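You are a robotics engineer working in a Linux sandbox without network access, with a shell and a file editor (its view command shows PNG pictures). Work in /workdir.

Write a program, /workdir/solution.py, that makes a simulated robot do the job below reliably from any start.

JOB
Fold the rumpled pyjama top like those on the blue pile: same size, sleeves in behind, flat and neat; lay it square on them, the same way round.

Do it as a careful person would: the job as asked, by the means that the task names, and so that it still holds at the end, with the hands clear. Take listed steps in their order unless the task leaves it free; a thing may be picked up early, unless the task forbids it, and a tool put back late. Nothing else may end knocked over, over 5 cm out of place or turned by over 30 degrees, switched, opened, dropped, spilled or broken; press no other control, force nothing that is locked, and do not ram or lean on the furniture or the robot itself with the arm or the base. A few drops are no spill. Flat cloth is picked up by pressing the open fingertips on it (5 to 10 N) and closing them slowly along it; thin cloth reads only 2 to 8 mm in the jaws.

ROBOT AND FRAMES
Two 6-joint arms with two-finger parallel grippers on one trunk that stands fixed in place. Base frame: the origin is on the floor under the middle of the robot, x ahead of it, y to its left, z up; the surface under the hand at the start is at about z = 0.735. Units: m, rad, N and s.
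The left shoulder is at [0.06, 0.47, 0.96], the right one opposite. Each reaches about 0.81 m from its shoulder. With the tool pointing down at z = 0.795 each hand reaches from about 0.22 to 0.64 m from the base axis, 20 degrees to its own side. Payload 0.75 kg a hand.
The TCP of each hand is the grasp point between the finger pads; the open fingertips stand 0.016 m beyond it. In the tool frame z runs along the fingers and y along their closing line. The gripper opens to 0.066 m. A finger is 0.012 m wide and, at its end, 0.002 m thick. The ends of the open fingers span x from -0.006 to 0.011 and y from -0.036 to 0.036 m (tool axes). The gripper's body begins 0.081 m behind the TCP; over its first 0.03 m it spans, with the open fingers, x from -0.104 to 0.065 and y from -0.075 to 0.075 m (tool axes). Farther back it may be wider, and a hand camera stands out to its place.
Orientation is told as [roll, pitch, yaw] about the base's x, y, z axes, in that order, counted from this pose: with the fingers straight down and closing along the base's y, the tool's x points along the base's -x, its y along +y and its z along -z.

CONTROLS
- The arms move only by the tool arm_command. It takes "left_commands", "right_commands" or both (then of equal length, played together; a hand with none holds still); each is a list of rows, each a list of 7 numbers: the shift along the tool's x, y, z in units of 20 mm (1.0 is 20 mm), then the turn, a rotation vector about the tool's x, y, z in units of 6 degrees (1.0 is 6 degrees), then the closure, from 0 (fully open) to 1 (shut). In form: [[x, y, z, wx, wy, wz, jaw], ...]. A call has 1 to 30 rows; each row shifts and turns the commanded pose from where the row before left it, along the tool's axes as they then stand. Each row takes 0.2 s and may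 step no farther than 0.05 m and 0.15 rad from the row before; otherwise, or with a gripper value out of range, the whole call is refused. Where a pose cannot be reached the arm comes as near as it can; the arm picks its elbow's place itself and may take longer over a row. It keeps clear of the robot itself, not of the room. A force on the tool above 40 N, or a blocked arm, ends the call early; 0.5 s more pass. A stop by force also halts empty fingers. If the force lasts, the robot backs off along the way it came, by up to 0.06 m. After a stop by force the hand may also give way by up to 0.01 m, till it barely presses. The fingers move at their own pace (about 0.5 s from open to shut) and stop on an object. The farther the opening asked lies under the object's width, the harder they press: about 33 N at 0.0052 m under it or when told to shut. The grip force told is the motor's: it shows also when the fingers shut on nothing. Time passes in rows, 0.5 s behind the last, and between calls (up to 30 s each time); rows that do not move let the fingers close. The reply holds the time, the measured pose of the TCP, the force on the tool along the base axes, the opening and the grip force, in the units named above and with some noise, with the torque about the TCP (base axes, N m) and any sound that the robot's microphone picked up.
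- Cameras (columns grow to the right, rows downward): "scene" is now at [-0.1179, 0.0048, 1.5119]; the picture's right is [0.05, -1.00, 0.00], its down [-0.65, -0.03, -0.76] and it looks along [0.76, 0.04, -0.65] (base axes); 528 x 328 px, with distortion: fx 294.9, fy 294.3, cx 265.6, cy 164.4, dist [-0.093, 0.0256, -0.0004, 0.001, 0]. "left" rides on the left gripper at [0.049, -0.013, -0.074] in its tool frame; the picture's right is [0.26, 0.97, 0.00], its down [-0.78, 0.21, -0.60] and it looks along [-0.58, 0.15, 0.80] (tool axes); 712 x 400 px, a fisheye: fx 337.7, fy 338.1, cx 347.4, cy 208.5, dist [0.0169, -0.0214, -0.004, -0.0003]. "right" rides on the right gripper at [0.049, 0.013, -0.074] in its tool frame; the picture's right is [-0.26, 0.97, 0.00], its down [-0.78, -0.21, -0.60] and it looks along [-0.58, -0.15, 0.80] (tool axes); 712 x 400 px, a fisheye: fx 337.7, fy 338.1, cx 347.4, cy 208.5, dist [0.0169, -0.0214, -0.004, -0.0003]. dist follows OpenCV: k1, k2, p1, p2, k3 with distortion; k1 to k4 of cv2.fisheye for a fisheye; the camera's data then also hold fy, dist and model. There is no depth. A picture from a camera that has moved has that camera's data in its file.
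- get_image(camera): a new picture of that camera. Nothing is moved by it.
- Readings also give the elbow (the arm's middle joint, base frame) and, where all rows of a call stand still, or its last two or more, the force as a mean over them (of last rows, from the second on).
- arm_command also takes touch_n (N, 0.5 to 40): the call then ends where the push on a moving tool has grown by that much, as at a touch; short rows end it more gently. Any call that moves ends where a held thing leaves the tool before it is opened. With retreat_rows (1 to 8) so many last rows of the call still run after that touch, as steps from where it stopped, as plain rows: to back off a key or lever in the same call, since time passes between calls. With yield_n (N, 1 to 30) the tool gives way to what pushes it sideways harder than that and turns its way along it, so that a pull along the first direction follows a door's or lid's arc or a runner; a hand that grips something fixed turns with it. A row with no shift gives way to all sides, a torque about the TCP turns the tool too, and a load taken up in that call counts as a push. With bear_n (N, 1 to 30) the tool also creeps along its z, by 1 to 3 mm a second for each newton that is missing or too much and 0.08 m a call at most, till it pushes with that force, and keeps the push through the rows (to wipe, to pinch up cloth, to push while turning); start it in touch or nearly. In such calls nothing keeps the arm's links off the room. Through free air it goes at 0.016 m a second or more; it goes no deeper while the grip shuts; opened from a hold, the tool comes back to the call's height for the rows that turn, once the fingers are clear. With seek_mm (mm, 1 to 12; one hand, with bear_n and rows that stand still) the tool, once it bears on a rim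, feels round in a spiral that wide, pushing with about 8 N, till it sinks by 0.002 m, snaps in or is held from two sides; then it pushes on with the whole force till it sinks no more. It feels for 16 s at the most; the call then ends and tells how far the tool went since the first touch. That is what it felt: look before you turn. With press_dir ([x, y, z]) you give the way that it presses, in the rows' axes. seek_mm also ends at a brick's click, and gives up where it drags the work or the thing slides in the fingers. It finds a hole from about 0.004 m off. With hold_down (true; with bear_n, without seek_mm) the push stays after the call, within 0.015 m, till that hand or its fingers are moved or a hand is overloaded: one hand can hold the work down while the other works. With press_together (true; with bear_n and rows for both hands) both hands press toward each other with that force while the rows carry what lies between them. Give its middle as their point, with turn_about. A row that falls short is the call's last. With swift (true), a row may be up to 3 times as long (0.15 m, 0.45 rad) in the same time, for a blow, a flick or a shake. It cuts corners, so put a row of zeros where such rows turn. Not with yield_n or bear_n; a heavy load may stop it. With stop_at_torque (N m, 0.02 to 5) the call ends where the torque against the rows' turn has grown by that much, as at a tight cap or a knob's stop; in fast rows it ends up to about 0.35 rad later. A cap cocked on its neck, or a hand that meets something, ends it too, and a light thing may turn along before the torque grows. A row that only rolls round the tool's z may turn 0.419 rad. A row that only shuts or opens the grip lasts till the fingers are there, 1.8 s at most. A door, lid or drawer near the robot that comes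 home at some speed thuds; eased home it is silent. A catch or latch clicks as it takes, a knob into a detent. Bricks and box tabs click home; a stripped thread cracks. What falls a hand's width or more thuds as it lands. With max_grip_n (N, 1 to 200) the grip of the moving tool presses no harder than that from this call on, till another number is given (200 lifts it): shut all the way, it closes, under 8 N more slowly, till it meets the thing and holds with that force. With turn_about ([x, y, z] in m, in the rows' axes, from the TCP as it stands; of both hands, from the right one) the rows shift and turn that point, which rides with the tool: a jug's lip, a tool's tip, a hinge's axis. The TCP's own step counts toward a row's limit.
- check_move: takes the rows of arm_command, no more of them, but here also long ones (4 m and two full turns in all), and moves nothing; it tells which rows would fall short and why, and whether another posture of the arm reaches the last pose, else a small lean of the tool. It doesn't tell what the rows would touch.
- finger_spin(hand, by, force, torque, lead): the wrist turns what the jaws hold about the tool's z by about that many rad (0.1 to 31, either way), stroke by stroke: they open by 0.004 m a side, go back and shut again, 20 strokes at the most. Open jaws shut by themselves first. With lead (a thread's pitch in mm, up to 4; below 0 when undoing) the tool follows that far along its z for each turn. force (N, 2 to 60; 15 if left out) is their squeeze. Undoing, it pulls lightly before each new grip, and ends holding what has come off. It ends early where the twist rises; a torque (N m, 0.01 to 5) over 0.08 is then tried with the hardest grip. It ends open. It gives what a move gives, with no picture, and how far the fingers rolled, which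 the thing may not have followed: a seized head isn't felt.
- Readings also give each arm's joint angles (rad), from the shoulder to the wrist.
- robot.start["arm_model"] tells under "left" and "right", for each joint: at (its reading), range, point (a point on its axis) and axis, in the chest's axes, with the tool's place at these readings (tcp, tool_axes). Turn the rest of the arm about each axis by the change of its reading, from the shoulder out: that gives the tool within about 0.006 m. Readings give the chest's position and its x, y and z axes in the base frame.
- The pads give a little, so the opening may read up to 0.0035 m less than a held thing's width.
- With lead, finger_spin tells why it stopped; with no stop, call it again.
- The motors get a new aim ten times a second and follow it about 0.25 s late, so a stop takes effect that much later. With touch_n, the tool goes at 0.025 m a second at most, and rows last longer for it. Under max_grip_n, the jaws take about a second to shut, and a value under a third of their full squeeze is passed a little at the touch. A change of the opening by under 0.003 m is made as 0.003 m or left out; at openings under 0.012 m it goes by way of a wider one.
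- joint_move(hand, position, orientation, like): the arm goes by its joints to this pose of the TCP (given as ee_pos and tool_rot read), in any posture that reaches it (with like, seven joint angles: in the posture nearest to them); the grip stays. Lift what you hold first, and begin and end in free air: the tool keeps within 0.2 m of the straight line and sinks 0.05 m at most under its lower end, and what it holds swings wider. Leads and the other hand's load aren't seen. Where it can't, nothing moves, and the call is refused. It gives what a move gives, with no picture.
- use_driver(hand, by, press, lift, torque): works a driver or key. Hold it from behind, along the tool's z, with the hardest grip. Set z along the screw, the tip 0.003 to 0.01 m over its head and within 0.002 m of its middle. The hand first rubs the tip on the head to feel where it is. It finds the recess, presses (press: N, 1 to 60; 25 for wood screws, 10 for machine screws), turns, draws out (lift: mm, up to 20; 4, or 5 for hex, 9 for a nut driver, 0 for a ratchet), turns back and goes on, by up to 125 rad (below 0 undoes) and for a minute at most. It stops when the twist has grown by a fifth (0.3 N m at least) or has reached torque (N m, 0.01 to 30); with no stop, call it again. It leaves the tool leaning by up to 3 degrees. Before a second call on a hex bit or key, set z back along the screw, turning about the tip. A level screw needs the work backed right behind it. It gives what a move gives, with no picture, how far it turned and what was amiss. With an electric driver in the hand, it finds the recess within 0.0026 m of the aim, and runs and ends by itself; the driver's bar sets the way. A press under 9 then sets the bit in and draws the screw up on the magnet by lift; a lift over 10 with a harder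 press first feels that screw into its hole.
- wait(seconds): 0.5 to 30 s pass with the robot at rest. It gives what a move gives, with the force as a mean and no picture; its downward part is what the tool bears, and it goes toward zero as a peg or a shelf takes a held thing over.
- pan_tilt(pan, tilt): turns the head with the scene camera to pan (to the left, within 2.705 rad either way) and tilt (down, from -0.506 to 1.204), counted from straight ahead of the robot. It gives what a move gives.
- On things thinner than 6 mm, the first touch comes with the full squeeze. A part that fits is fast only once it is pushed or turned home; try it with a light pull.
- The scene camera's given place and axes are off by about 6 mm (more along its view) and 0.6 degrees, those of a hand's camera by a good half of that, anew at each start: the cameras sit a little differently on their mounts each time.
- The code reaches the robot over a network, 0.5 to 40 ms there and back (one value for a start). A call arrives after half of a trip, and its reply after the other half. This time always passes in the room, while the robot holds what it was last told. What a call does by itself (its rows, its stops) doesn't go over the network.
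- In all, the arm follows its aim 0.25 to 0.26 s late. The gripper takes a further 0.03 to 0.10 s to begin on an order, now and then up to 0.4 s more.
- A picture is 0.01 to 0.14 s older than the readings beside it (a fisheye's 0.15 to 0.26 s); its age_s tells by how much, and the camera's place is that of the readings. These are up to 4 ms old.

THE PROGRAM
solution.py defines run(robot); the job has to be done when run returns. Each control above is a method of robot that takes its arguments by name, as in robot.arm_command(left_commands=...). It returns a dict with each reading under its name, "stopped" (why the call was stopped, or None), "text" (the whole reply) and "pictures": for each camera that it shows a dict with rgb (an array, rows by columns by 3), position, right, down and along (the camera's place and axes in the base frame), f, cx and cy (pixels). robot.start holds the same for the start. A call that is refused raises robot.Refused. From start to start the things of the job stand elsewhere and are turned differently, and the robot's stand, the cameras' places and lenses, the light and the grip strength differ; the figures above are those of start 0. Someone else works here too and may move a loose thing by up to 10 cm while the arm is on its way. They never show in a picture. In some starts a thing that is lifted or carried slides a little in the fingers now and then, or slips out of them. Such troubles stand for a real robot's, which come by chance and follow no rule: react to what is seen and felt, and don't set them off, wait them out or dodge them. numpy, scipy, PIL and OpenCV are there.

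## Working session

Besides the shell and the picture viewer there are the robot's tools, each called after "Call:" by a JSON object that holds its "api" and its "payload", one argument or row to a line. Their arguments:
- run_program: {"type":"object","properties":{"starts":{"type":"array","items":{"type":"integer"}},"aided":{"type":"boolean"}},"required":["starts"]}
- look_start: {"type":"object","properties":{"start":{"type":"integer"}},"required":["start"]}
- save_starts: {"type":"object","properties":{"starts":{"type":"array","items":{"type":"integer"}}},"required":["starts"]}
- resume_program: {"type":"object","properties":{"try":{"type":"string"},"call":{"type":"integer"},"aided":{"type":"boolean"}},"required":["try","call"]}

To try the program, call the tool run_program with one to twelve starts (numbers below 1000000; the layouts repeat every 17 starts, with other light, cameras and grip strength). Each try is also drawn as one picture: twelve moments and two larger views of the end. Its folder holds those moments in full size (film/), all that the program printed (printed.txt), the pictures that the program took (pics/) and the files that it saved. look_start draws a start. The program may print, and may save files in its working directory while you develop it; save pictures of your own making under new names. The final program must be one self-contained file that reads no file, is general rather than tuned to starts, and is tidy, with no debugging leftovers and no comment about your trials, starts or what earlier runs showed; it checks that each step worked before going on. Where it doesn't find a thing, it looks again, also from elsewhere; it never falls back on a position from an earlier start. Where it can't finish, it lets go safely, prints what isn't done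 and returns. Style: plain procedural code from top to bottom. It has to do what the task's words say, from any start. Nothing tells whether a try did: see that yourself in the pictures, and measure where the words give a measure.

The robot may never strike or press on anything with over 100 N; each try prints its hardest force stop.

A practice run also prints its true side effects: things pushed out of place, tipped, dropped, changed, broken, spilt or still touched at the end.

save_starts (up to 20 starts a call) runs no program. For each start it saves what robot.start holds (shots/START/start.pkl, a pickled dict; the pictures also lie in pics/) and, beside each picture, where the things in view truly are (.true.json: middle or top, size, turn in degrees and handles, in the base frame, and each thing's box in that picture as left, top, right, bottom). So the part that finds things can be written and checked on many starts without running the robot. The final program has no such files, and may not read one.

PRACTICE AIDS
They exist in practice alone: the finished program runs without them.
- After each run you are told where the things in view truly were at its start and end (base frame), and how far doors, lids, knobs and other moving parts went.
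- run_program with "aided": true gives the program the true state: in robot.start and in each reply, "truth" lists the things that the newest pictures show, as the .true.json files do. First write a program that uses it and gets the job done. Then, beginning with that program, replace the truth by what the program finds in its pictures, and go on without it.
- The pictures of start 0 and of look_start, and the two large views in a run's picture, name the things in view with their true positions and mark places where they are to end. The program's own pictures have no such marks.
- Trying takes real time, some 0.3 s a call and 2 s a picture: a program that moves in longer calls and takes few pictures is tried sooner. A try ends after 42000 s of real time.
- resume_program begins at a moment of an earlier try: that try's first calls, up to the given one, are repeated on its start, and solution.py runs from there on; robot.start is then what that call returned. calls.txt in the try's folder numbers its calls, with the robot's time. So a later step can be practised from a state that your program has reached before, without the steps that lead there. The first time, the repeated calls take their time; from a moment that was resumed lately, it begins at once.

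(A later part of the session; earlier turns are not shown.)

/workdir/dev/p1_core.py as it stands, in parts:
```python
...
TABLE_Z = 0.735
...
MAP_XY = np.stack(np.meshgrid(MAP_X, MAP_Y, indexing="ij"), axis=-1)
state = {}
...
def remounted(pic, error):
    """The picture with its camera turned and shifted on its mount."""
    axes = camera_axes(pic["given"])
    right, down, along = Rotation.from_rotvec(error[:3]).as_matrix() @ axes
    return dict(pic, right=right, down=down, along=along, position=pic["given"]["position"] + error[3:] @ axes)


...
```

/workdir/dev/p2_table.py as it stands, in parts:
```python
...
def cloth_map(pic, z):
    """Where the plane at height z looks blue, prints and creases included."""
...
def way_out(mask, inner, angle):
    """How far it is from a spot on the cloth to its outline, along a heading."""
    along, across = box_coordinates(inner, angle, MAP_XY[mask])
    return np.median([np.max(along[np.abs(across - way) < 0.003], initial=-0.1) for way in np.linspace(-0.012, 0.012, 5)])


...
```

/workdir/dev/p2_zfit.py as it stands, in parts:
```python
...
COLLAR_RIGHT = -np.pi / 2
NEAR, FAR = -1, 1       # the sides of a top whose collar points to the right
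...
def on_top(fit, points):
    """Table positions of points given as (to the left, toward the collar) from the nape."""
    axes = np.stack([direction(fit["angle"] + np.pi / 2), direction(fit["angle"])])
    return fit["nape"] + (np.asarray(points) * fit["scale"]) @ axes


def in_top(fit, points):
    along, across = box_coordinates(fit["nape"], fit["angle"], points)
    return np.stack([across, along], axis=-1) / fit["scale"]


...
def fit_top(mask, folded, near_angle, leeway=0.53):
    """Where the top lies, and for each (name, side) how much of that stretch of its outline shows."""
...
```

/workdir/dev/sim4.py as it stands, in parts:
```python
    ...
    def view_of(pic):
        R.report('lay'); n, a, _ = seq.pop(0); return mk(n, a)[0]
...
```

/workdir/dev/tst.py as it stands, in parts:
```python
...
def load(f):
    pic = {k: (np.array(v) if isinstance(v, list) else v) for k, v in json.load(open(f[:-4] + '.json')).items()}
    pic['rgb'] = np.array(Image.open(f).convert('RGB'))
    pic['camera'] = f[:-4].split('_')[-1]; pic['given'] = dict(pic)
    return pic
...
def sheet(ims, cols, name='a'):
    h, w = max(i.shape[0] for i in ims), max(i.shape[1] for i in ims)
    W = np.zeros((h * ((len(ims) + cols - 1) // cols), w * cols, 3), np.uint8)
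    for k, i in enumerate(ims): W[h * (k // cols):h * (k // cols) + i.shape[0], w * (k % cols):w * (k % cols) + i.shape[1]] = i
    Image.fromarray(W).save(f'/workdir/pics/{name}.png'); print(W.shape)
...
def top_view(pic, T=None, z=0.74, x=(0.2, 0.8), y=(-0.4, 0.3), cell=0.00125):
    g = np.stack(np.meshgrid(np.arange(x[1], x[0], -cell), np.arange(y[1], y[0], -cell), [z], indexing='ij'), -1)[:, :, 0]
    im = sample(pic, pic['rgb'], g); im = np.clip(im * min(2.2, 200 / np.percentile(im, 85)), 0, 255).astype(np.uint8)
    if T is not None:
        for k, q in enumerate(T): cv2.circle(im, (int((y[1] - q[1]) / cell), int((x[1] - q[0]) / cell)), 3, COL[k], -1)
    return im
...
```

View /workdir/pics/a.png

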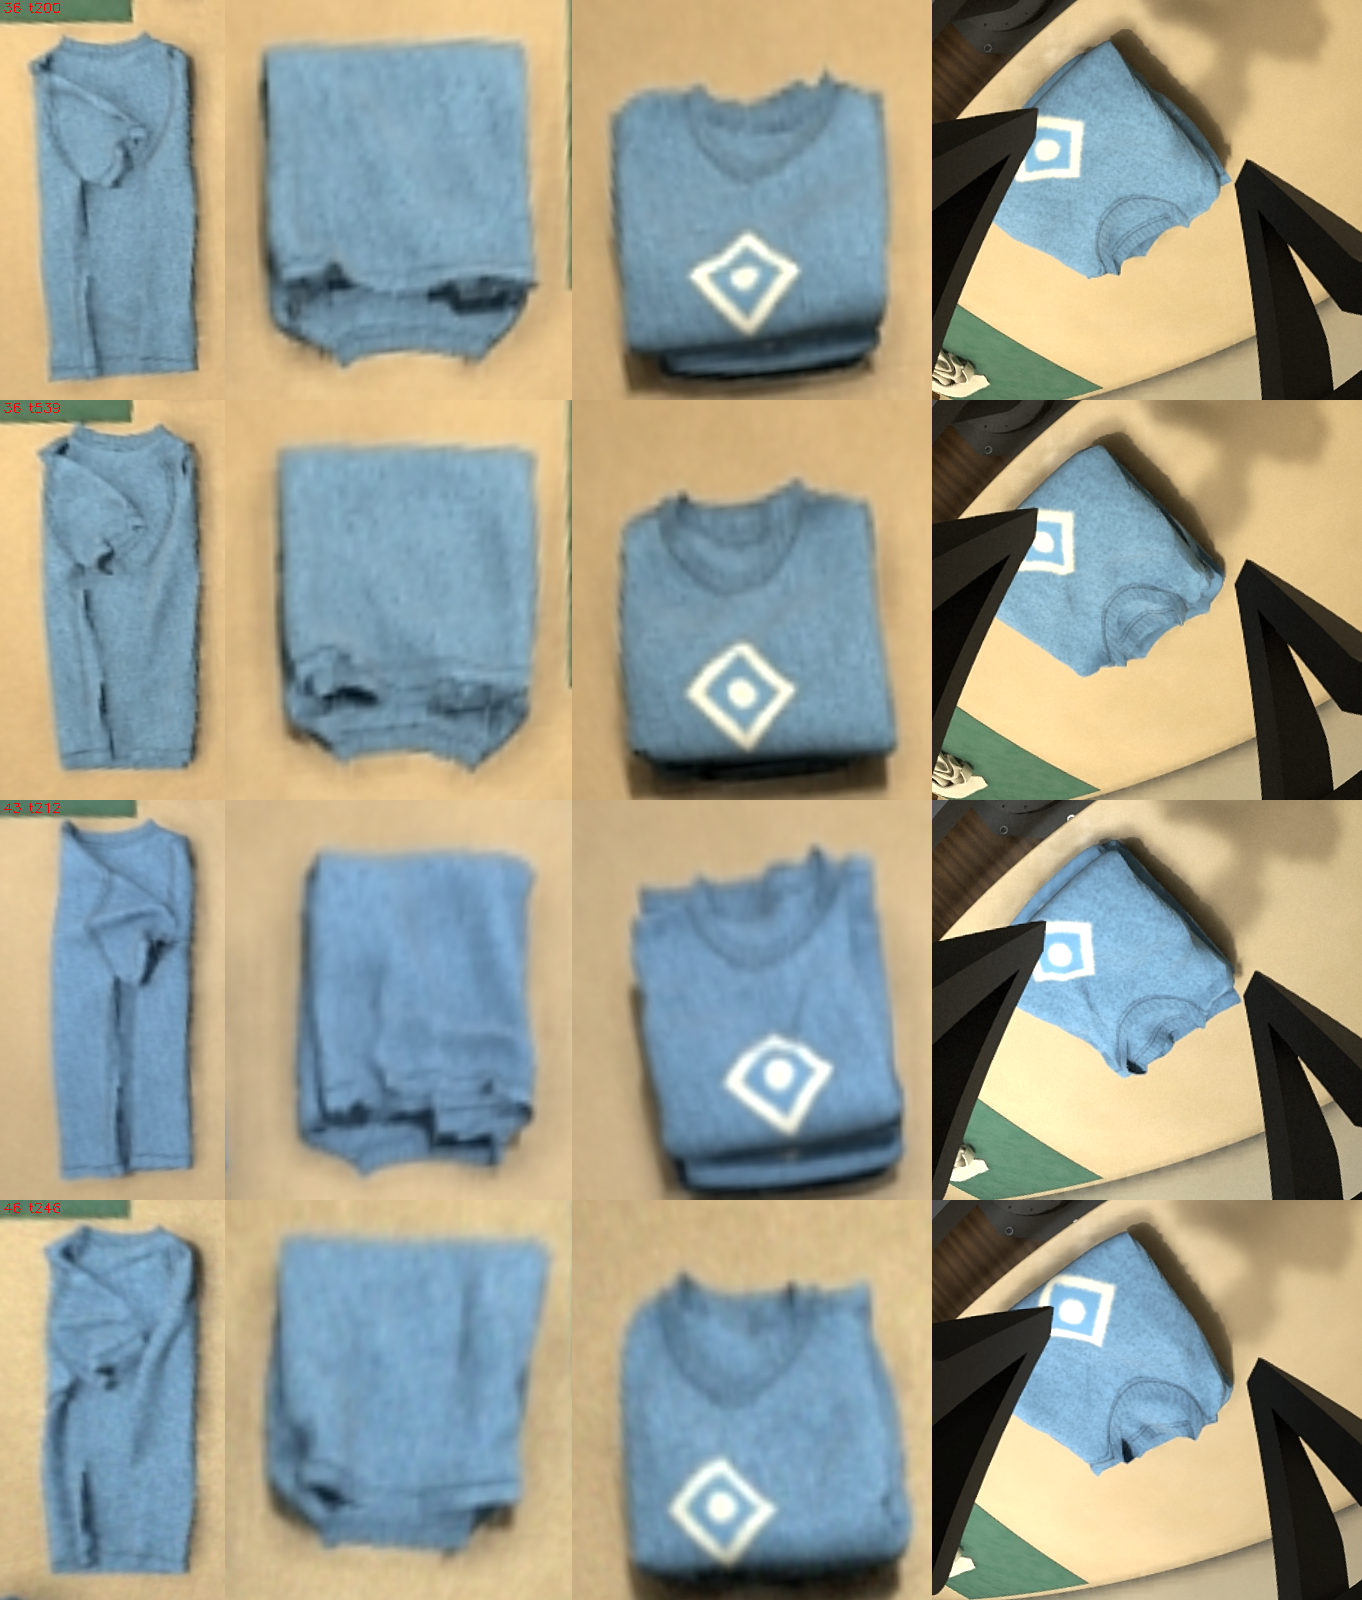

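```bash
cd /workdir/dev; cat > sw.py <<'EOF'
# sw.py RUN:START... : side fold: before, at the end of the fold, after
exec(open('/workdir/dev/tst.py').read())
def note(*a): pass
ims=[]
for arg in sys.argv[1:]:
    r,s=arg.split(':'); run=f'/workdir/runs/{int(r):03d}_start{s}'; st=pickle.load(open(run+'/state.pkl','rb')); L=open(run+'/log.txt').read().split('\n'); P=[]
    state.update(st); state['stacked']=False
    for i,l in enumerate(L):
        m=re.search(r"^ *([\d.]+).*pic \['(\w+_scene)'\]",l)
        if m: P.append((i,m.group(2),float(m.group(1))))
    e=st['edge']-0.25
    for i,l in enumerate(L):
        m=re.search(r"^ *[\d.]+ +\d+ pile .*array\(\[(.*)\]\).*float64\((.*)\)",l)
        if m: state['pile']=dict(centre=np.array([float(x) for x in m.group(1).split(',')]),angle=float(m.group(2)))
        if '< fold_side' in l and 'True' in l[-8:]:
            k=max(j for j,p in enumerate(P) if p[0]<i)
            pics=[remounted(load(f'{run}/pics/{P[j][1]}.png'),st['mount']) for j in (k-1,k,k+1)]
            v0,v2=view_of(pics[0]),view_of(pics[2]); fit=fit_top(v0['mask'],(NEAR,),COLLAR_RIGHT)
            m1=cloth_map(pics[1],TABLE_Z+0.012)[0]&(np.abs(in_top(fit,MAP_XY)[...,0])<0.16)
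            spots=on_top(fit,[(0,-w) for w in (0.05,0.1,0.15,0.21,0.27,0.33,0.39)]); out=fit['angle']+np.pi/2
            W=lambda m,a: np.array([way_out(m,p,a) for p in spots])*1000
            print(arg,P[k][2],'near0',W(v0['mask'],out+np.pi).round(),'dnear',(W(v2['mask'],out+np.pi)-W(v0['mask'],out+np.pi)).round(),'\n    far0',W(v0['mask'],out).round(),'far1',W(m1,out).round(),'far2',W(v2['mask'],out).round())
            ims.append(np.vstack([top_view(p,x=(0.25+e,(0.63 if j==0 else 0.56)+e),y=(-0.32+e,0.22+e),cell=0.0018)[:,:300] for j,p in enumerate(pics)]))
sheet(ims,5)
EOF
python3 sw.py 40:36 40:39 40:41 40:43 40:46 38:18 38:19 38:25
```

```text
40:36 113.5 near0 [91. 89. 89. 89. 84. 79. 76.] dnear [-19. -19. -20. -19. -18. -18. -14.] 
    far0 [164. 239. 218. 157. 159. 157. 157.] far1 [113. 110. 111. 113. 114.  92.  22.] far2 [119. 119. 120. 119. 122. 119. 119.]
40:36 433.8 near0 [84. 87. 88. 89. 90. 88. 84.] dnear [-14. -16. -16. -18. -20. -22. -20.] 
    far0 [170. 235. 202. 159. 156. 157. 155.] far1 [108. 109. 106. 111. 108.  70.  -5.] far2 [114. 117. 118. 119. 115. 110. 105.]
40:39 122.5 near0 [86. 89. 92. 96. 94. 89. 87.] dnear [-14. -15. -20. -22. -22. -22. -28.] 
    far0 [166. 236. 218. 158. 161. 161. 164.] far1 [114. -16. 108. 108. 108.  53.  27.] far2 [120. 120. 118. 116. 117. 113. 113.]
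40:41 125.5 near0 [84. 84. 82. 82. 81. 79. 83.] dnear [-10. -13. -14. -18. -23. -26. -31.] 
    far0 [155. 204. 205. 147. 144. 145. 151.] far1 [ 24.   3. 105. 101. 104.  51.   3.] far2 [119. 122. 115. 115. 114. 105.  94.]
40:43 122.8 near0 [89. 89. 85. 87. 85. 88. 86.] dnear [-26. -26. -26. -28. -28. -28. -24.] 
    far0 [163. 239. 233. 155. 155. 156. 158.] far1 [ 93.  99. 101. 101. 101.  56.  68.] far2 [ 99. 105. 109. 109. 109. 104.  98.]
40:46 116.4 near0 [82. 86. 86. 86. 86. 84. 80.] dnear [-20. -22. -22. -24. -24. -22. -26.] 
    far0 [150. 210. 212. 152. 152. 150. 152.] far1 [103. -56. 104. 104. 110.  92.  99.] far2 [115. 116. 118. 118. 124. 122. 115.]
38:18 118.5 near0 [76. 80. 82. 85. 88. 90. 94.] dnear [-24. -24. -26. -24. -26. -24. -24.] 
    far0 [169. 232. 203. 154. 155. 152. 155.] far1 [ 23.  -8. 106. 101.  93.  26. -34.] far2 [120. 120. 115. 109. 101.  91.  83.]
38:19 116.0 near0 [84. 83. 89. 90. 89. 89. 86.] dnear [-18. -20. -22. -24. -24. -26. -26.] 
    far0 [164. 229. 197. 158. 159. 161. 156.] far1 [116. 109.  79. 112. 111.  81.  -4.] far2 [126. 123. 121. 116. 123. 117. 108.]
38:25 121.0 near0 [81. 84. 87. 87. 87. 87. 86.] dnear [-32. -30. -30. -30. -30. -30. -30.] 
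    far0 [158. 222. 211. 153. 154. 158. 154.] far1 [108.  94. 105. 103. 102.  76.  90.] far2 [114. 116. 115. 111. 109. 110. 104.]
(1116, 1500, 3)
```

View /workdir/pics/a.png

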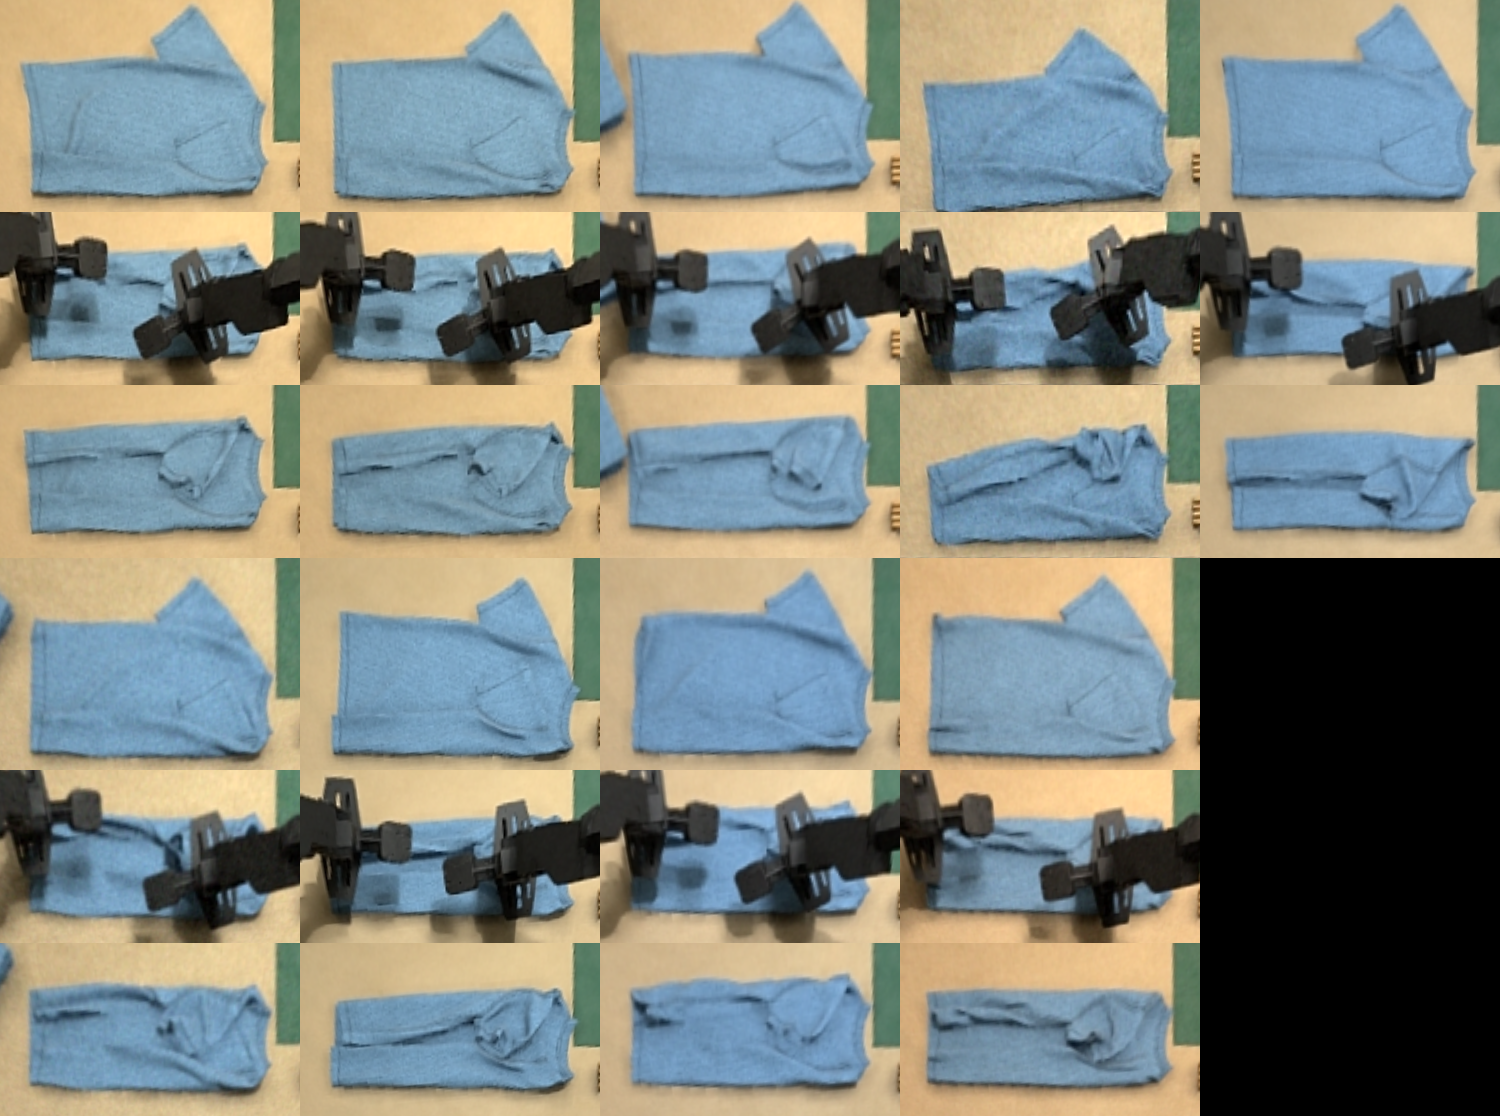

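```bash
cd /workdir/dev; f(){ awk -v a=$2 -v b=$3 '$1>=a && $1<=b' ../runs/040_start$1/log.txt | grep -E "#[0-9]+ [0-9]+ |< pinch" | sed -E 's/^ *([0-9.]+) +[0-9]+ +/\1 /; s/  +/ /g; s/\[ /[/g; s/ q4=[-0-9.]+//g' | cut -c1-175; echo; }; f 36 174 181; f 36 496 513; f 43 185 191; f 46 178 192;  f 46 200 218
```

```text
174.6 #108 18 l[0.352 -0.059 0.787] e[-1. 2. -8.] F[1. -1. 4.] w66.0 r[0.349 -0.222 0.791] e[-3. -1. -4.] F[2. 1. 5.] w64.9
175.9 #111 3 l[0.355 -0.063 0.759] e[-3. -1. 2.] F[-6. 10. 5.] w66.0 r[0.354 -0.228 0.759] e[-2. 2. 1.] F[0. 0. 10.] w65.0
179.7 #112 14 l[0.391 -0.07 0.751] e[4. -7. 2.] F[-3. 4. 10.] w8.6 r[0.384 -0.228 0.756] e[-2. -0. 6.] F[-8. -5. 13.] w7.2
179.7 < pinch ({left:{spot:[0.398 -0.075], yaw:1.568, lean:[0.2 -0.12], out:[-1. 0.002], dip:0.200, opening:0.066, cost:0.014, inner:[0.389 -0.066], scoop:0 -> True

497.1 #303 3 l[0.354 -0.072 0.759] e[-3. -2. 2.] F[-3. 7. 4.] w64.6 r[0.353 -0.228 0.758] e[-0. 1. 1.] F[-1. -0. 15.] w66.0
499.2 #304 14 l[0.356 -0.074 0.756] e[-30. -1. 6.] F[-7. 14. 1.] w43.7 r[0.349 -0.228 0.757] e[-35. -1. 7.] F[-0. -2. 1.] w44.6 !! stopped in row 8 (right hand): the force on 
500.5 #305 1 l[0.358 -0.075 0.773] e[2. -1. 7.] F[1. -2. -6.] w65.8 r[0.35 -0.226 0.771] e[1. 2. 4.] F[8. 6. -8.] w65.5
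501.2 #306 1 l[0.358 -0.076 0.777] e[2. -1. 8.] F[7. -13. -6.] w65.8
502.5 #307 4 l[0.357 -0.074 0.766] e[0. -3. 9.] F[0. -1. 4.] w65.8
505.8 #308 14 l[0.388 -0.079 0.754] e[2. -6. 4.] F[-8. 15. 11.] w6.7
506.6 #309 1 r[0.351 -0.226 0.774] e[2. 3. 5.] F[7. 6. -10.] w65.5
507.9 #310 4 r[0.354 -0.226 0.762] e[1. 3. 5.] F[2. 2. 5.] w65.5
511.7 #311 14 r[0.385 -0.223 0.756] e[2. 4. 5.] F[-8. -6. 15.] w8.4
511.7 < pinch ({left:{spot:[0.394 -0.084], yaw:1.508, lean:[0.191 -0.152], out:[-0.998 0.062], dip:0.200, opening:0.066, cost:0.023, inner:[0.391 -0.078], scoop -> True

185.3 #116 18 l[0.346 -0.077 0.786] e[-2. 5. -9.] F[-3. 6. 5.] w65.1 r[0.342 -0.225 0.793] e[-2. -1. -2.] F[2. -0. 6.] w65.9
186.6 #119 3 l[0.355 -0.072 0.758] e[-1. -5. 1.] F[1. -3. 5.] w65.1 r[0.35 -0.219 0.757] e[-1. 2. -0.] F[-6. -3. 9.] w65.9
190.4 #120 14 l[0.389 -0.081 0.753] e[4. -10. 3.] F[-9. 16. 13.] w7.0 r[0.385 -0.215 0.756] e[4. 4. 5.] F[-6. -7. 14.] w8.1
190.4 < pinch ({left:{spot:[0.395 -0.087], yaw:1.491, lean:[0.185 -0.195], out:[-0.997 0.08 ], dip:0.200, opening:0.066, cost:0.036, inner:[0.383 -0.09 ], scoop -> True

178.3 #113 18 l[0.351 -0.055 0.791] e[1. 3. -5.] F[3. -4. 5.] w64.9 r[0.348 -0.213 0.792] e[-2. -1. -3.] F[2. 3. 5.] w64.9
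179.6 #116 3 l[0.345 -0.054 0.757] e[-0. 0. 0.] F[1. 0. 6.] w64.9 r[0.345 -0.223 0.758] e[-1. 1. 1.] F[2. 2. 6.] w64.9
183.4 #117 14 l[0.377 -0.059 0.753] e[2. -3. 3.] F[-6. 9. 11.] w4.1 r[0.376 -0.221 0.755] e[-1. 2. 4.] F[-9. -8. 16.] w6.8
184.3 #118 1 l[0.379 -0.059 0.755] e[4. -3. -1.] F[3. -7. -2.] w15.0
185.8 #119 5 l[0.346 -0.057 0.757] e[1. -2. 0.] F[-11. 22. 15.] w66.0
189.6 #120 14 l[0.38 -0.064 0.753] e[5. -8. 4.] F[1. -5. 9.] w4.4
191.4 #121 1 l[0.384 -0.065 0.76 ] e[9. -9. 6.] F[0. 2. 4.] w32.3 r[0.379 -0.22 0.756] e[2. 2. 2.] F[3. 0. 2.] w31.6

201.3 #125 18 l[0.368 -0.053 0.792] e[-1. 4. -3.] F[3. -4. 4.] w63.6 r[0.356 -0.208 0.79 ] e[-2. -2. -6.] F[3. 2. 6.] w63.6
202.6 #128 3 l[0.364 -0.055 0.759] e[-0. 0. 2.] F[3. -4. 3.] w63.6 r[0.352 -0.213 0.758] e[-2. 0. 0.] F[2. 2. 5.] w63.6
204.7 #129 15 l[0.363 -0.057 0.756] e[-31. 2. 6.] F[-5. 7. 5.] w46.2 r[0.352 -0.214 0.756] e[-33. 0. 6.] F[-0. -0. -1.] w39.4 !! stopped in row 9 (left hand): the force on the
206.0 #130 1 l[0.366 -0.059 0.773] e[4. -2. 7.] F[5. -8. -6.] w66.0 r[0.353 -0.211 0.771] e[1. 2. 5.] F[6. 4. -8.] w66.0
206.7 #131 1 l[0.367 -0.059 0.778] e[4. -2. 9.] F[10. -19. -6.] w66.0
208.0 #132 4 l[0.366 -0.059 0.767] e[1. -3. 10.] F[1. -3. 4.] w66.0
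211.4 #133 14 l[0.398 -0.064 0.755] e[4. -5. 6.] F[2. -4. 7.] w6.5
212.1 #134 1 r[0.352 -0.211 0.773] e[1. 3. 5.] F[6. 4. -9.] w66.0
213.4 #135 4 r[0.355 -0.209 0.764] e[1. 5. 7.] F[-2. -2. 4.] w66.0
216.9 #136 15 r[0.389 -0.206 0.754] e[5. 8. 4.] F[-7. -6. 16.] w7.5
216.9 < pinch ({left:{spot:[0.404 -0.069], yaw:1.499, lean:[0.191 -0.134], out:[-0.997 0.072], dip:0.200, opening:0.066, cost:0.014, inner:[0.405 -0.064], scoop -> True
```

```bash
cd /workdir/dev; ls; wc -l p*.py; cat build.sh; cat p1_core.py
```

```text
air.py
air2.py
all.py
base0.py
base1.py
build.sh
e.sh
ev.sh
fake.py
fits.py
fr.py
fr2.py
fr3.py
fv.py
grid.py
hang.py
hh.py
hl.py
hooks.py
hv.py
lg.sh
look.py
lv.py
mont.py
old
p1_core.py
p2_table.py
p2_zfit.py
p3_air.py
p4_pinch.py
p5_fold.py
p6_pile.py
p8_begin.py
pk.py
plot.py
pw.py
rl.sh
seq.py
sim1.py
sim2.py
sim3.py
sim4.py
sm.sh
sub.py
sv.py
sw.py
tst.py
tv.py
two.py
undef.py
x10.py
x11.py
x12.py
x13.py
x14.py
x4.py
x5.py
x6.py
x7.py
x8.py
x9.py
xc.py
xr.py
xt.py
xv.py
zoom.py
  363 p1_core.py
  161 p2_table.py
  106 p2_zfit.py
  194 p3_air.py
  131 p4_pinch.py
  173 p5_fold.py
  174 p6_pile.py
  102 p8_begin.py
   20 pk.py
   13 plot.py
   28 pw.py
 1465 total
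#!/bin/bash
cd /workdir/dev; cat p[0-8]_*.py "$@" hooks.py > ../solution.py; python3 -m py_compile ../solution.py
"""Spread a rumpled pyjama top, fold it like those on the pile and lay it on them."""
import cv2
import numpy as np
from scipy import ndimage, optimize
from scipy.spatial.transform import Rotation

HANDS = ("left", "right")
SIDE = {"left": 1.0, "right": -1.0}
OTHER = {"left": "right", "right": "left"}
SHOULDER = {"left": np.array([0.06, 0.47, 0.96]), "right": np.array([0.06, -0.47, 0.96])}
TOOL_DOWN = np.diag([-1.0, 1.0, -1.0])
UP = np.array([0.0, 0.0, 1.0])
FINGERTIP = np.array([0.0025, 0.0, 0.016])      # between the ends of the fingers, in the tool's axes
TOOL_LENGTH = 0.2       # wrist to TCP
ARM_LENGTH = 0.606      # shoulder to wrist
WRIST_REACH = 0.588     # the same with the elbow still a little bent
TCP_REACH = 0.765
MOST_ROLL = 2.88        # of the last joint
CHEST_FRONT = 0.25      # the hands have to stay ahead of this
FULL_OPENING = 0.066
TABLE_Z = 0.735

CELL = 0.002            # the map of the table: rows run along x, columns along y
MAP_X = np.arange(0.16, 0.92, CELL)
MAP_Y = np.arange(-0.50, 0.66, CELL)
MAP_XY = np.stack(np.meshgrid(MAP_X, MAP_Y, indexing="ij"), axis=-1)

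state = {}


# ---------------------------------------------------------------- geometry

def unit(v):
    return np.asarray(v, float) / (np.linalg.norm(v) + 1e-12)


def heading(v):
    return np.arctan2(v[1], v[0])


def direction(angle):
    return np.array([np.cos(angle), np.sin(angle)])


def wrap(angle):
    return (angle + np.pi) % (2 * np.pi) - np.pi


def at(xy, z):
    return np.array([xy[0], xy[1], z])


def arm_heading(hand, point):
    return heading(np.asarray(point)[:2] - SHOULDER[hand][:2])


def tool_axes(hand, point, angles):
    """The tool's axes from its outward tilt, sideways lean and twist, all counted from the arm's own plane."""
    tilt, lean, twist = angles
    turn = Rotation.from_euler("z", arm_heading(hand, point)) * Rotation.from_euler("YXZ", [-tilt, lean, twist])
    return turn.as_matrix() @ TOOL_DOWN


def tool_angles(hand, point, axes):
    turn = Rotation.from_euler("z", -arm_heading(hand, point)) * Rotation.from_matrix(axes @ TOOL_DOWN)
    return turn.as_euler("YXZ") * [-1, 1, 1]


def posture(hand, point, tilt, lean):
    """Distance from the shoulder to the wrist, and how far the wrist bends down from the forearm."""
    offset = point - SHOULDER[hand]
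    out = np.hypot(np.hypot(offset[0], offset[1]) - TOOL_LENGTH * np.sin(tilt) * np.cos(lean), TOOL_LENGTH * np.sin(lean))
    rise = offset[2] + TOOL_LENGTH * np.cos(tilt) * np.cos(lean)
    stretch = np.hypot(out, rise)
    forearm = np.arctan2(rise, out) - np.arccos(np.minimum(stretch / ARM_LENGTH, 1.0))
    return stretch, forearm + np.pi / 2 - tilt


def within_reach(hand, point, angles):
    """The nearest pose in which the elbow and the wrist are not nearly straight and the wrist is not wound up."""
    offset = point - SHOULDER[hand]
    point = SHOULDER[hand] + offset * min(1.0, TCP_REACH / np.linalg.norm(offset))
    tilts = np.arange(-0.9, 2.3, 0.002)
    for lean in np.linspace(angles[1], 0.0, 41):
        stretch, bend = posture(hand, point, tilts, lean)
        fine = tilts[(stretch <= WRIST_REACH) & (np.hypot(bend, lean) >= 0.25) & (bend >= 0) & (bend <= 2.1)]
        if len(fine):
            break
    tilt = np.clip(angles[0], fine[0], fine[-1])
    bend = posture(hand, point, tilt, lean)[1]
    wound = np.arctan2(np.sin(lean) * np.cos(bend), np.sin(bend)) + lean / 2
    return point, np.array([tilt, lean, np.clip(angles[2], -MOST_ROLL - wound, MOST_ROLL - wound)])


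def tilted(tilt):
    return np.array([tilt, 0.0, 0.0])


def leaning(hand, point, yaw, lean):
    """The angles of a tool that is turned by yaw and whose fingers then lean along a level vector, by its length."""
    turn = Rotation.from_rotvec([lean[1], -lean[0], 0.0]) * Rotation.from_euler("z", yaw)
    return tool_angles(hand, point, turn.as_matrix() @ TOOL_DOWN)


# ---------------------------------------------------------------- motion

def measured(hand):
    reading = state["reading"]
    turn = Rotation.from_euler("xyz", reading[hand + "_tool_rot"]).as_matrix()
    return np.array(reading[hand + "_ee_pos"]), turn @ TOOL_DOWN


def aim_as_measured(hand):
    point, axes = measured(hand)
    state["aim"][hand] = (point, tool_angles(hand, point, axes))


def place(hand):
    return state["aim"][hand][0]


def angles_of(hand):
    return state["aim"][hand][1]


def holding(hand, thickness=0.0006):
    return state["jaw"][hand] == 1.0 and thickness < state["reading"][hand + "_width"] < 0.025


def closure(opening):
    return 1.0 - opening / FULL_OPENING


def arm_angles(hand, point, angles):
    """How steeply the upper arm rises, and how much more steeply the forearm does."""
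    wrist = point - TOOL_LENGTH * tool_axes(hand, point, angles)[:, 2] - SHOULDER[hand]
    half_bend = np.arccos(min(np.linalg.norm(wrist) / ARM_LENGTH, 1.0))
    return np.array([np.arctan2(wrist[2], np.hypot(wrist[0], wrist[1])) + half_bend, -2 * half_bend])


def with_lead(hand, point, angles):
    """The pose to command for this one: the shoulder and the elbow sag, and lag by their friction the way they turn."""
    axes, (upper, bend), ways = tool_axes(hand, point, angles), arm_angles(hand, point, angles), state["ways"][hand]
    ahead = at(direction(arm_heading(hand, point - TOOL_LENGTH * axes[:, 2])), 0.0)
    out = ARM_LENGTH / 2 * (np.cos(upper) + np.cos(upper + bend))
    elbow = SHOULDER[hand] + ARM_LENGTH / 2 * (np.cos(upper) * ahead + np.sin(upper) * UP)
    for joint, lead in ((elbow, 0.007 + 0.01 * ways[1]), (SHOULDER[hand], 0.058 * out - 0.007 + (0.012 + 0.022 * out) * ways[0])):
        turn = Rotation.from_rotvec(lead * np.cross(ahead, UP)).as_matrix()
        point, axes = joint + turn @ (point - joint), turn @ axes
    return point, axes


def rows_for(paths, pressing):
    """The rows that take the hands through their paths; a step that the lead makes too long is split."""
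    rows = {hand: [] for hand in paths}
    for waypoints in zip(*paths.values()):
        steps = {}
        for hand, (point, angles, jaw) in zip(paths, waypoints):
            start, axes = with_lead(hand, *state["aim"][hand])
            if not pressing:
                turning = arm_angles(hand, point, angles) - arm_angles(hand, *state["aim"][hand])
                state["ways"][hand] = np.clip(state["ways"][hand] + turning / 0.003, -1, 1)
            state["aim"][hand], state["jaw"][hand] = (point, angles), jaw
            end, end_axes = with_lead(hand, point, angles)
            steps[hand] = axes.T @ (end - start), Rotation.from_matrix(axes.T @ end_axes).as_rotvec()
        parts = 1 + int(max(max(np.linalg.norm(shift) / 0.0499, np.linalg.norm(turn) / 0.149) for shift, turn in steps.values()))
        for hand, (shift, turn) in steps.items():
            for part in range(parts):
                row = np.hstack([Rotation.from_rotvec(-turn * part / parts).apply(shift) / 0.02, turn / np.radians(6)]) / parts
                rows[hand].append(row.tolist() + [float(state["jaw"][hand])])
    return rows


def play(paths, **options):
    """Run through the (point, angles, closure) of the hands' paths, a row for each; True if all were run."""
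    rows = rows_for(paths, "bear_n" in options)
    for first in range(0, max(map(len, rows.values())), 30):
        commands = {hand + "_commands": rows[hand][first:first + 30] for hand in paths}
        reply = state["reading"] = state["robot"].arm_command(**commands, **options)
        if reply["stopped"] or "out of reach" in reply["text"]:
            for hand in paths:
                aim_as_measured(hand)
                state["ways"][hand] = np.full(2, -0.8)      # no lead: the commanded pose is now the measured one
            return False
    if "bear_n" in options:
        for hand in paths:
            state["aim"][hand] = (at(place(hand), measured(hand)[0][2]), angles_of(hand))
    return True


def follow(*legs, step=0.047, rest=0, **options):
    """Move through waypoints; each leg maps a hand to (point, angles) or (point, angles, closure)."""
    hands = [hand for hand in HANDS if any(hand in leg for leg in legs)]
    last = {hand: np.hstack([*state["aim"][hand], state["jaw"][hand]]) for hand in hands}
    paths = {hand: [] for hand in hands}
    for leg in legs:
        fine, effort = {}, np.zeros(60)
        for hand in hands:
            goal = last[hand].copy()
            if hand in leg:
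                goal[:4 + len(leg[hand])] = np.hstack(leg[hand])
            fine[hand] = np.linspace(last[hand], goal, 61)
            for row in fine[hand][1:]:
                row[:3], row[3:6] = within_reach(hand, row[:3], row[3:6])
            turns = Rotation.from_matrix([tool_axes(hand, row[:3], row[3:6]) for row in fine[hand]])
            effort = np.max([effort, np.linalg.norm(np.diff(fine[hand][:, :3], axis=0), axis=1) / step,
                             (turns[:-1].inv() * turns[1:]).magnitude() / 0.135], axis=0)
            last[hand] = fine[hand][-1]
        effort = np.append(0.0, np.cumsum(effort + 1e-6))
        for mark in np.linspace(0, effort[-1], int(np.ceil(effort[-1])) + 1)[1:]:
            for hand in hands:
                row = np.array([np.interp(mark, effort, column) for column in fine[hand].T])
                paths[hand].append((row[:3], row[3:6], float(np.clip(row[6], 0, 1))))
    return play({hand: path + path[-1:] * rest for hand, path in paths.items()}, **options)


def take_bearings(hands):
    """Count the next moves from where the hands have really come to rest."""
    for hand in hands:
        state["aim"][hand] = (measured(hand)[0], angles_of(hand))


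def settle(hands):
    """Move on by what the hands still lack of their aims."""
    goals = {hand: state["aim"][hand] for hand in hands}
    take_bearings(hands)
    if max(np.linalg.norm(place(hand) - goals[hand][0]) for hand in hands) > 0.004:
        follow(goals)


def rise(hands, height):
    """Go up; a stop on the way is only the joints' friction, so go on after it."""
    goals = {hand: (place(hand) + height * UP, angles_of(hand)) for hand in hands}
    if not follow(goals):
        follow(goals)


def set_jaws(hands, *closures, **options):
    """One row for each closure, with the hands standing still."""
    return play({hand: [(*state["aim"][hand], jaw) for jaw in closures] for hand in hands}, **options)


def parked(hand):
    return np.array([0.24, SIDE[hand] * 0.50, 1.03]), tilted(0.3), 0.0


def park(hands=HANDS):
    for _ in range(3):
        if all(np.linalg.norm(place(hand) - parked(hand)[0]) < 0.04 for hand in hands):
            return
        follow({hand: parked(hand) for hand in hands}, rest=1)
        for hand in hands:
            aim_as_measured(hand)


def turn_head(pan, tilt):
    if state.get("head") != (pan, tilt):
        state["reading"] = state["robot"].pan_tilt(pan=pan, tilt=tilt)
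        state["head"] = (pan, tilt)


# ---------------------------------------------------------------- pictures

def picture(camera):
    pic = dict(state["robot"].get_image(camera=camera)["pictures"][camera])
    pic["camera"] = camera
    if camera == "scene":
        pic["given"] = dict(pic)
        pic = remounted(pic, state["mount"])
    return pic


def remounted(pic, error):
    """The picture with its camera turned and shifted on its mount."""
    axes = camera_axes(pic["given"])
    right, down, along = Rotation.from_rotvec(error[:3]).as_matrix() @ axes
    return dict(pic, right=right, down=down, along=along, position=pic["given"]["position"] + error[3:] @ axes)


def add_sighting(pic, seen, found):
    """Correct the scene camera's mount with a point that it saw at one place and a hand found at another."""
    state["sightings"].append((pic, project(pic, seen), found))

    def misfit(error):
        pixels = [(project(remounted(view, error), point) - pixel) / 1.5 for view, pixel, point in state["sightings"]]
        return np.hstack([*pixels, error[:3] / 0.012, error[3:] / 0.007])
    state["mount"] = optimize.least_squares(misfit, state["mount"], loss="soft_l1", x_scale=0.01).x


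def camera_axes(pic):
    return np.stack([pic["right"], pic["down"], pic["along"]])


def project(pic, points):
    """Pixels (column, row) of points in the base frame."""
    local = (np.asarray(points, float) - pic["position"]) @ camera_axes(pic).T
    x, y, z = local[..., 0], local[..., 1], local[..., 2]
    k = pic["dist"]
    if pic["model"] == "fisheye":
        radius = np.hypot(x, y) + 1e-9
        angle = np.minimum(np.arctan2(radius, z), 1.4)
        scale = angle * (1 + k[0] * angle ** 2 + k[1] * angle ** 4 + k[2] * angle ** 6 + k[3] * angle ** 8) / radius
        u, v = x * scale, y * scale
    else:
        x, y = x / np.maximum(z, 1e-3), y / np.maximum(z, 1e-3)
        r2 = np.minimum(x * x + y * y, 2.0)
        scale = 1 + k[0] * r2 + k[1] * r2 ** 2 + k[4] * r2 ** 3
        u = x * scale + 2 * k[2] * x * y + k[3] * (r2 + 2 * x * x)
        v = y * scale + k[2] * (r2 + 2 * y * y) + 2 * k[3] * x * y
    return np.stack([pic["f"] * u + pic["cx"], pic["fy"] * v + pic["cy"]], axis=-1)


def sample(pic, image, points, outside=0.0):
    """The image's values at the pixels of an array of points."""
    pixels = project(pic, points).astype(np.float32)
    shape = pixels.shape[:-1]
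    pixels = pixels.reshape(shape[0], -1, 2)
    values = cv2.remap(image.astype(np.float32), pixels[..., 0], pixels[..., 1], cv2.INTER_LINEAR,
                       borderValue=outside)
    return values.reshape(shape + image.shape[2:])


def map_points(z):
    return np.dstack([MAP_XY, np.full(MAP_XY.shape[:2], z)])


def hues(pic):
    """Blue against red and against green, as logarithms, and the brightness."""
    rgb = cv2.GaussianBlur(pic["rgb"].astype(np.float32), (0, 0), 0.7 if pic["camera"] == "scene" else 1.3) + 4
    return np.log(rgb[..., 2] / rgb[..., 0]), np.log(rgb[..., 2] / rgb[..., 1]), rgb.mean(axis=2)


def learn_table_colour(pic):
    """Each camera has its own colour cast; the bare table serves as its grey card."""
    values = sample(pic, np.dstack(hues(pic)), map_points(TABLE_Z)[80:280:3, 130:500:3]).reshape(-1, 3)
    values = values[values[:, 2] > 0.6 * np.percentile(values[:, 2], 90)]
    warm = values[values[:, 0] < np.percentile(values[:, 0], 20) + 0.12]
    state["cast"][pic["camera"]] = np.median(warm[:, :2], axis=0)


def blueness(pic):
    """About 0 on the table, the wall and the mat, 0.5 on the cloth's outline and 1 on the cloth."""
    red, green, _ = hues(pic)
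    cast = state["cast"][pic["camera"]]
    return np.minimum((red - cast[0]) / 0.92, (green - cast[1] - 0.05) / 0.43)


def lit_pixels(pic):
    """All but the robot's own black parts and deep shade."""
    light = hues(pic)[2]
    return ndimage.binary_erosion(light > 0.28 * np.percentile(light, 90), iterations=1 if pic["camera"] == "scene" else 4)


def cloth_pixels(pic):
    blue = blueness(pic)
    sure = ndimage.binary_opening(blue > 0.68, np.ones((2, 2)))
    shaded = ndimage.binary_opening(blue > 0.46, np.ones((3, 3)))
    return ndimage.binary_dilation(sure, iterations=25, mask=shaded)


def largest(mask):
    labels, count = ndimage.label(mask)
    return labels == 1 + np.argmax(np.bincount(labels.ravel())[1:]) if count else mask
```

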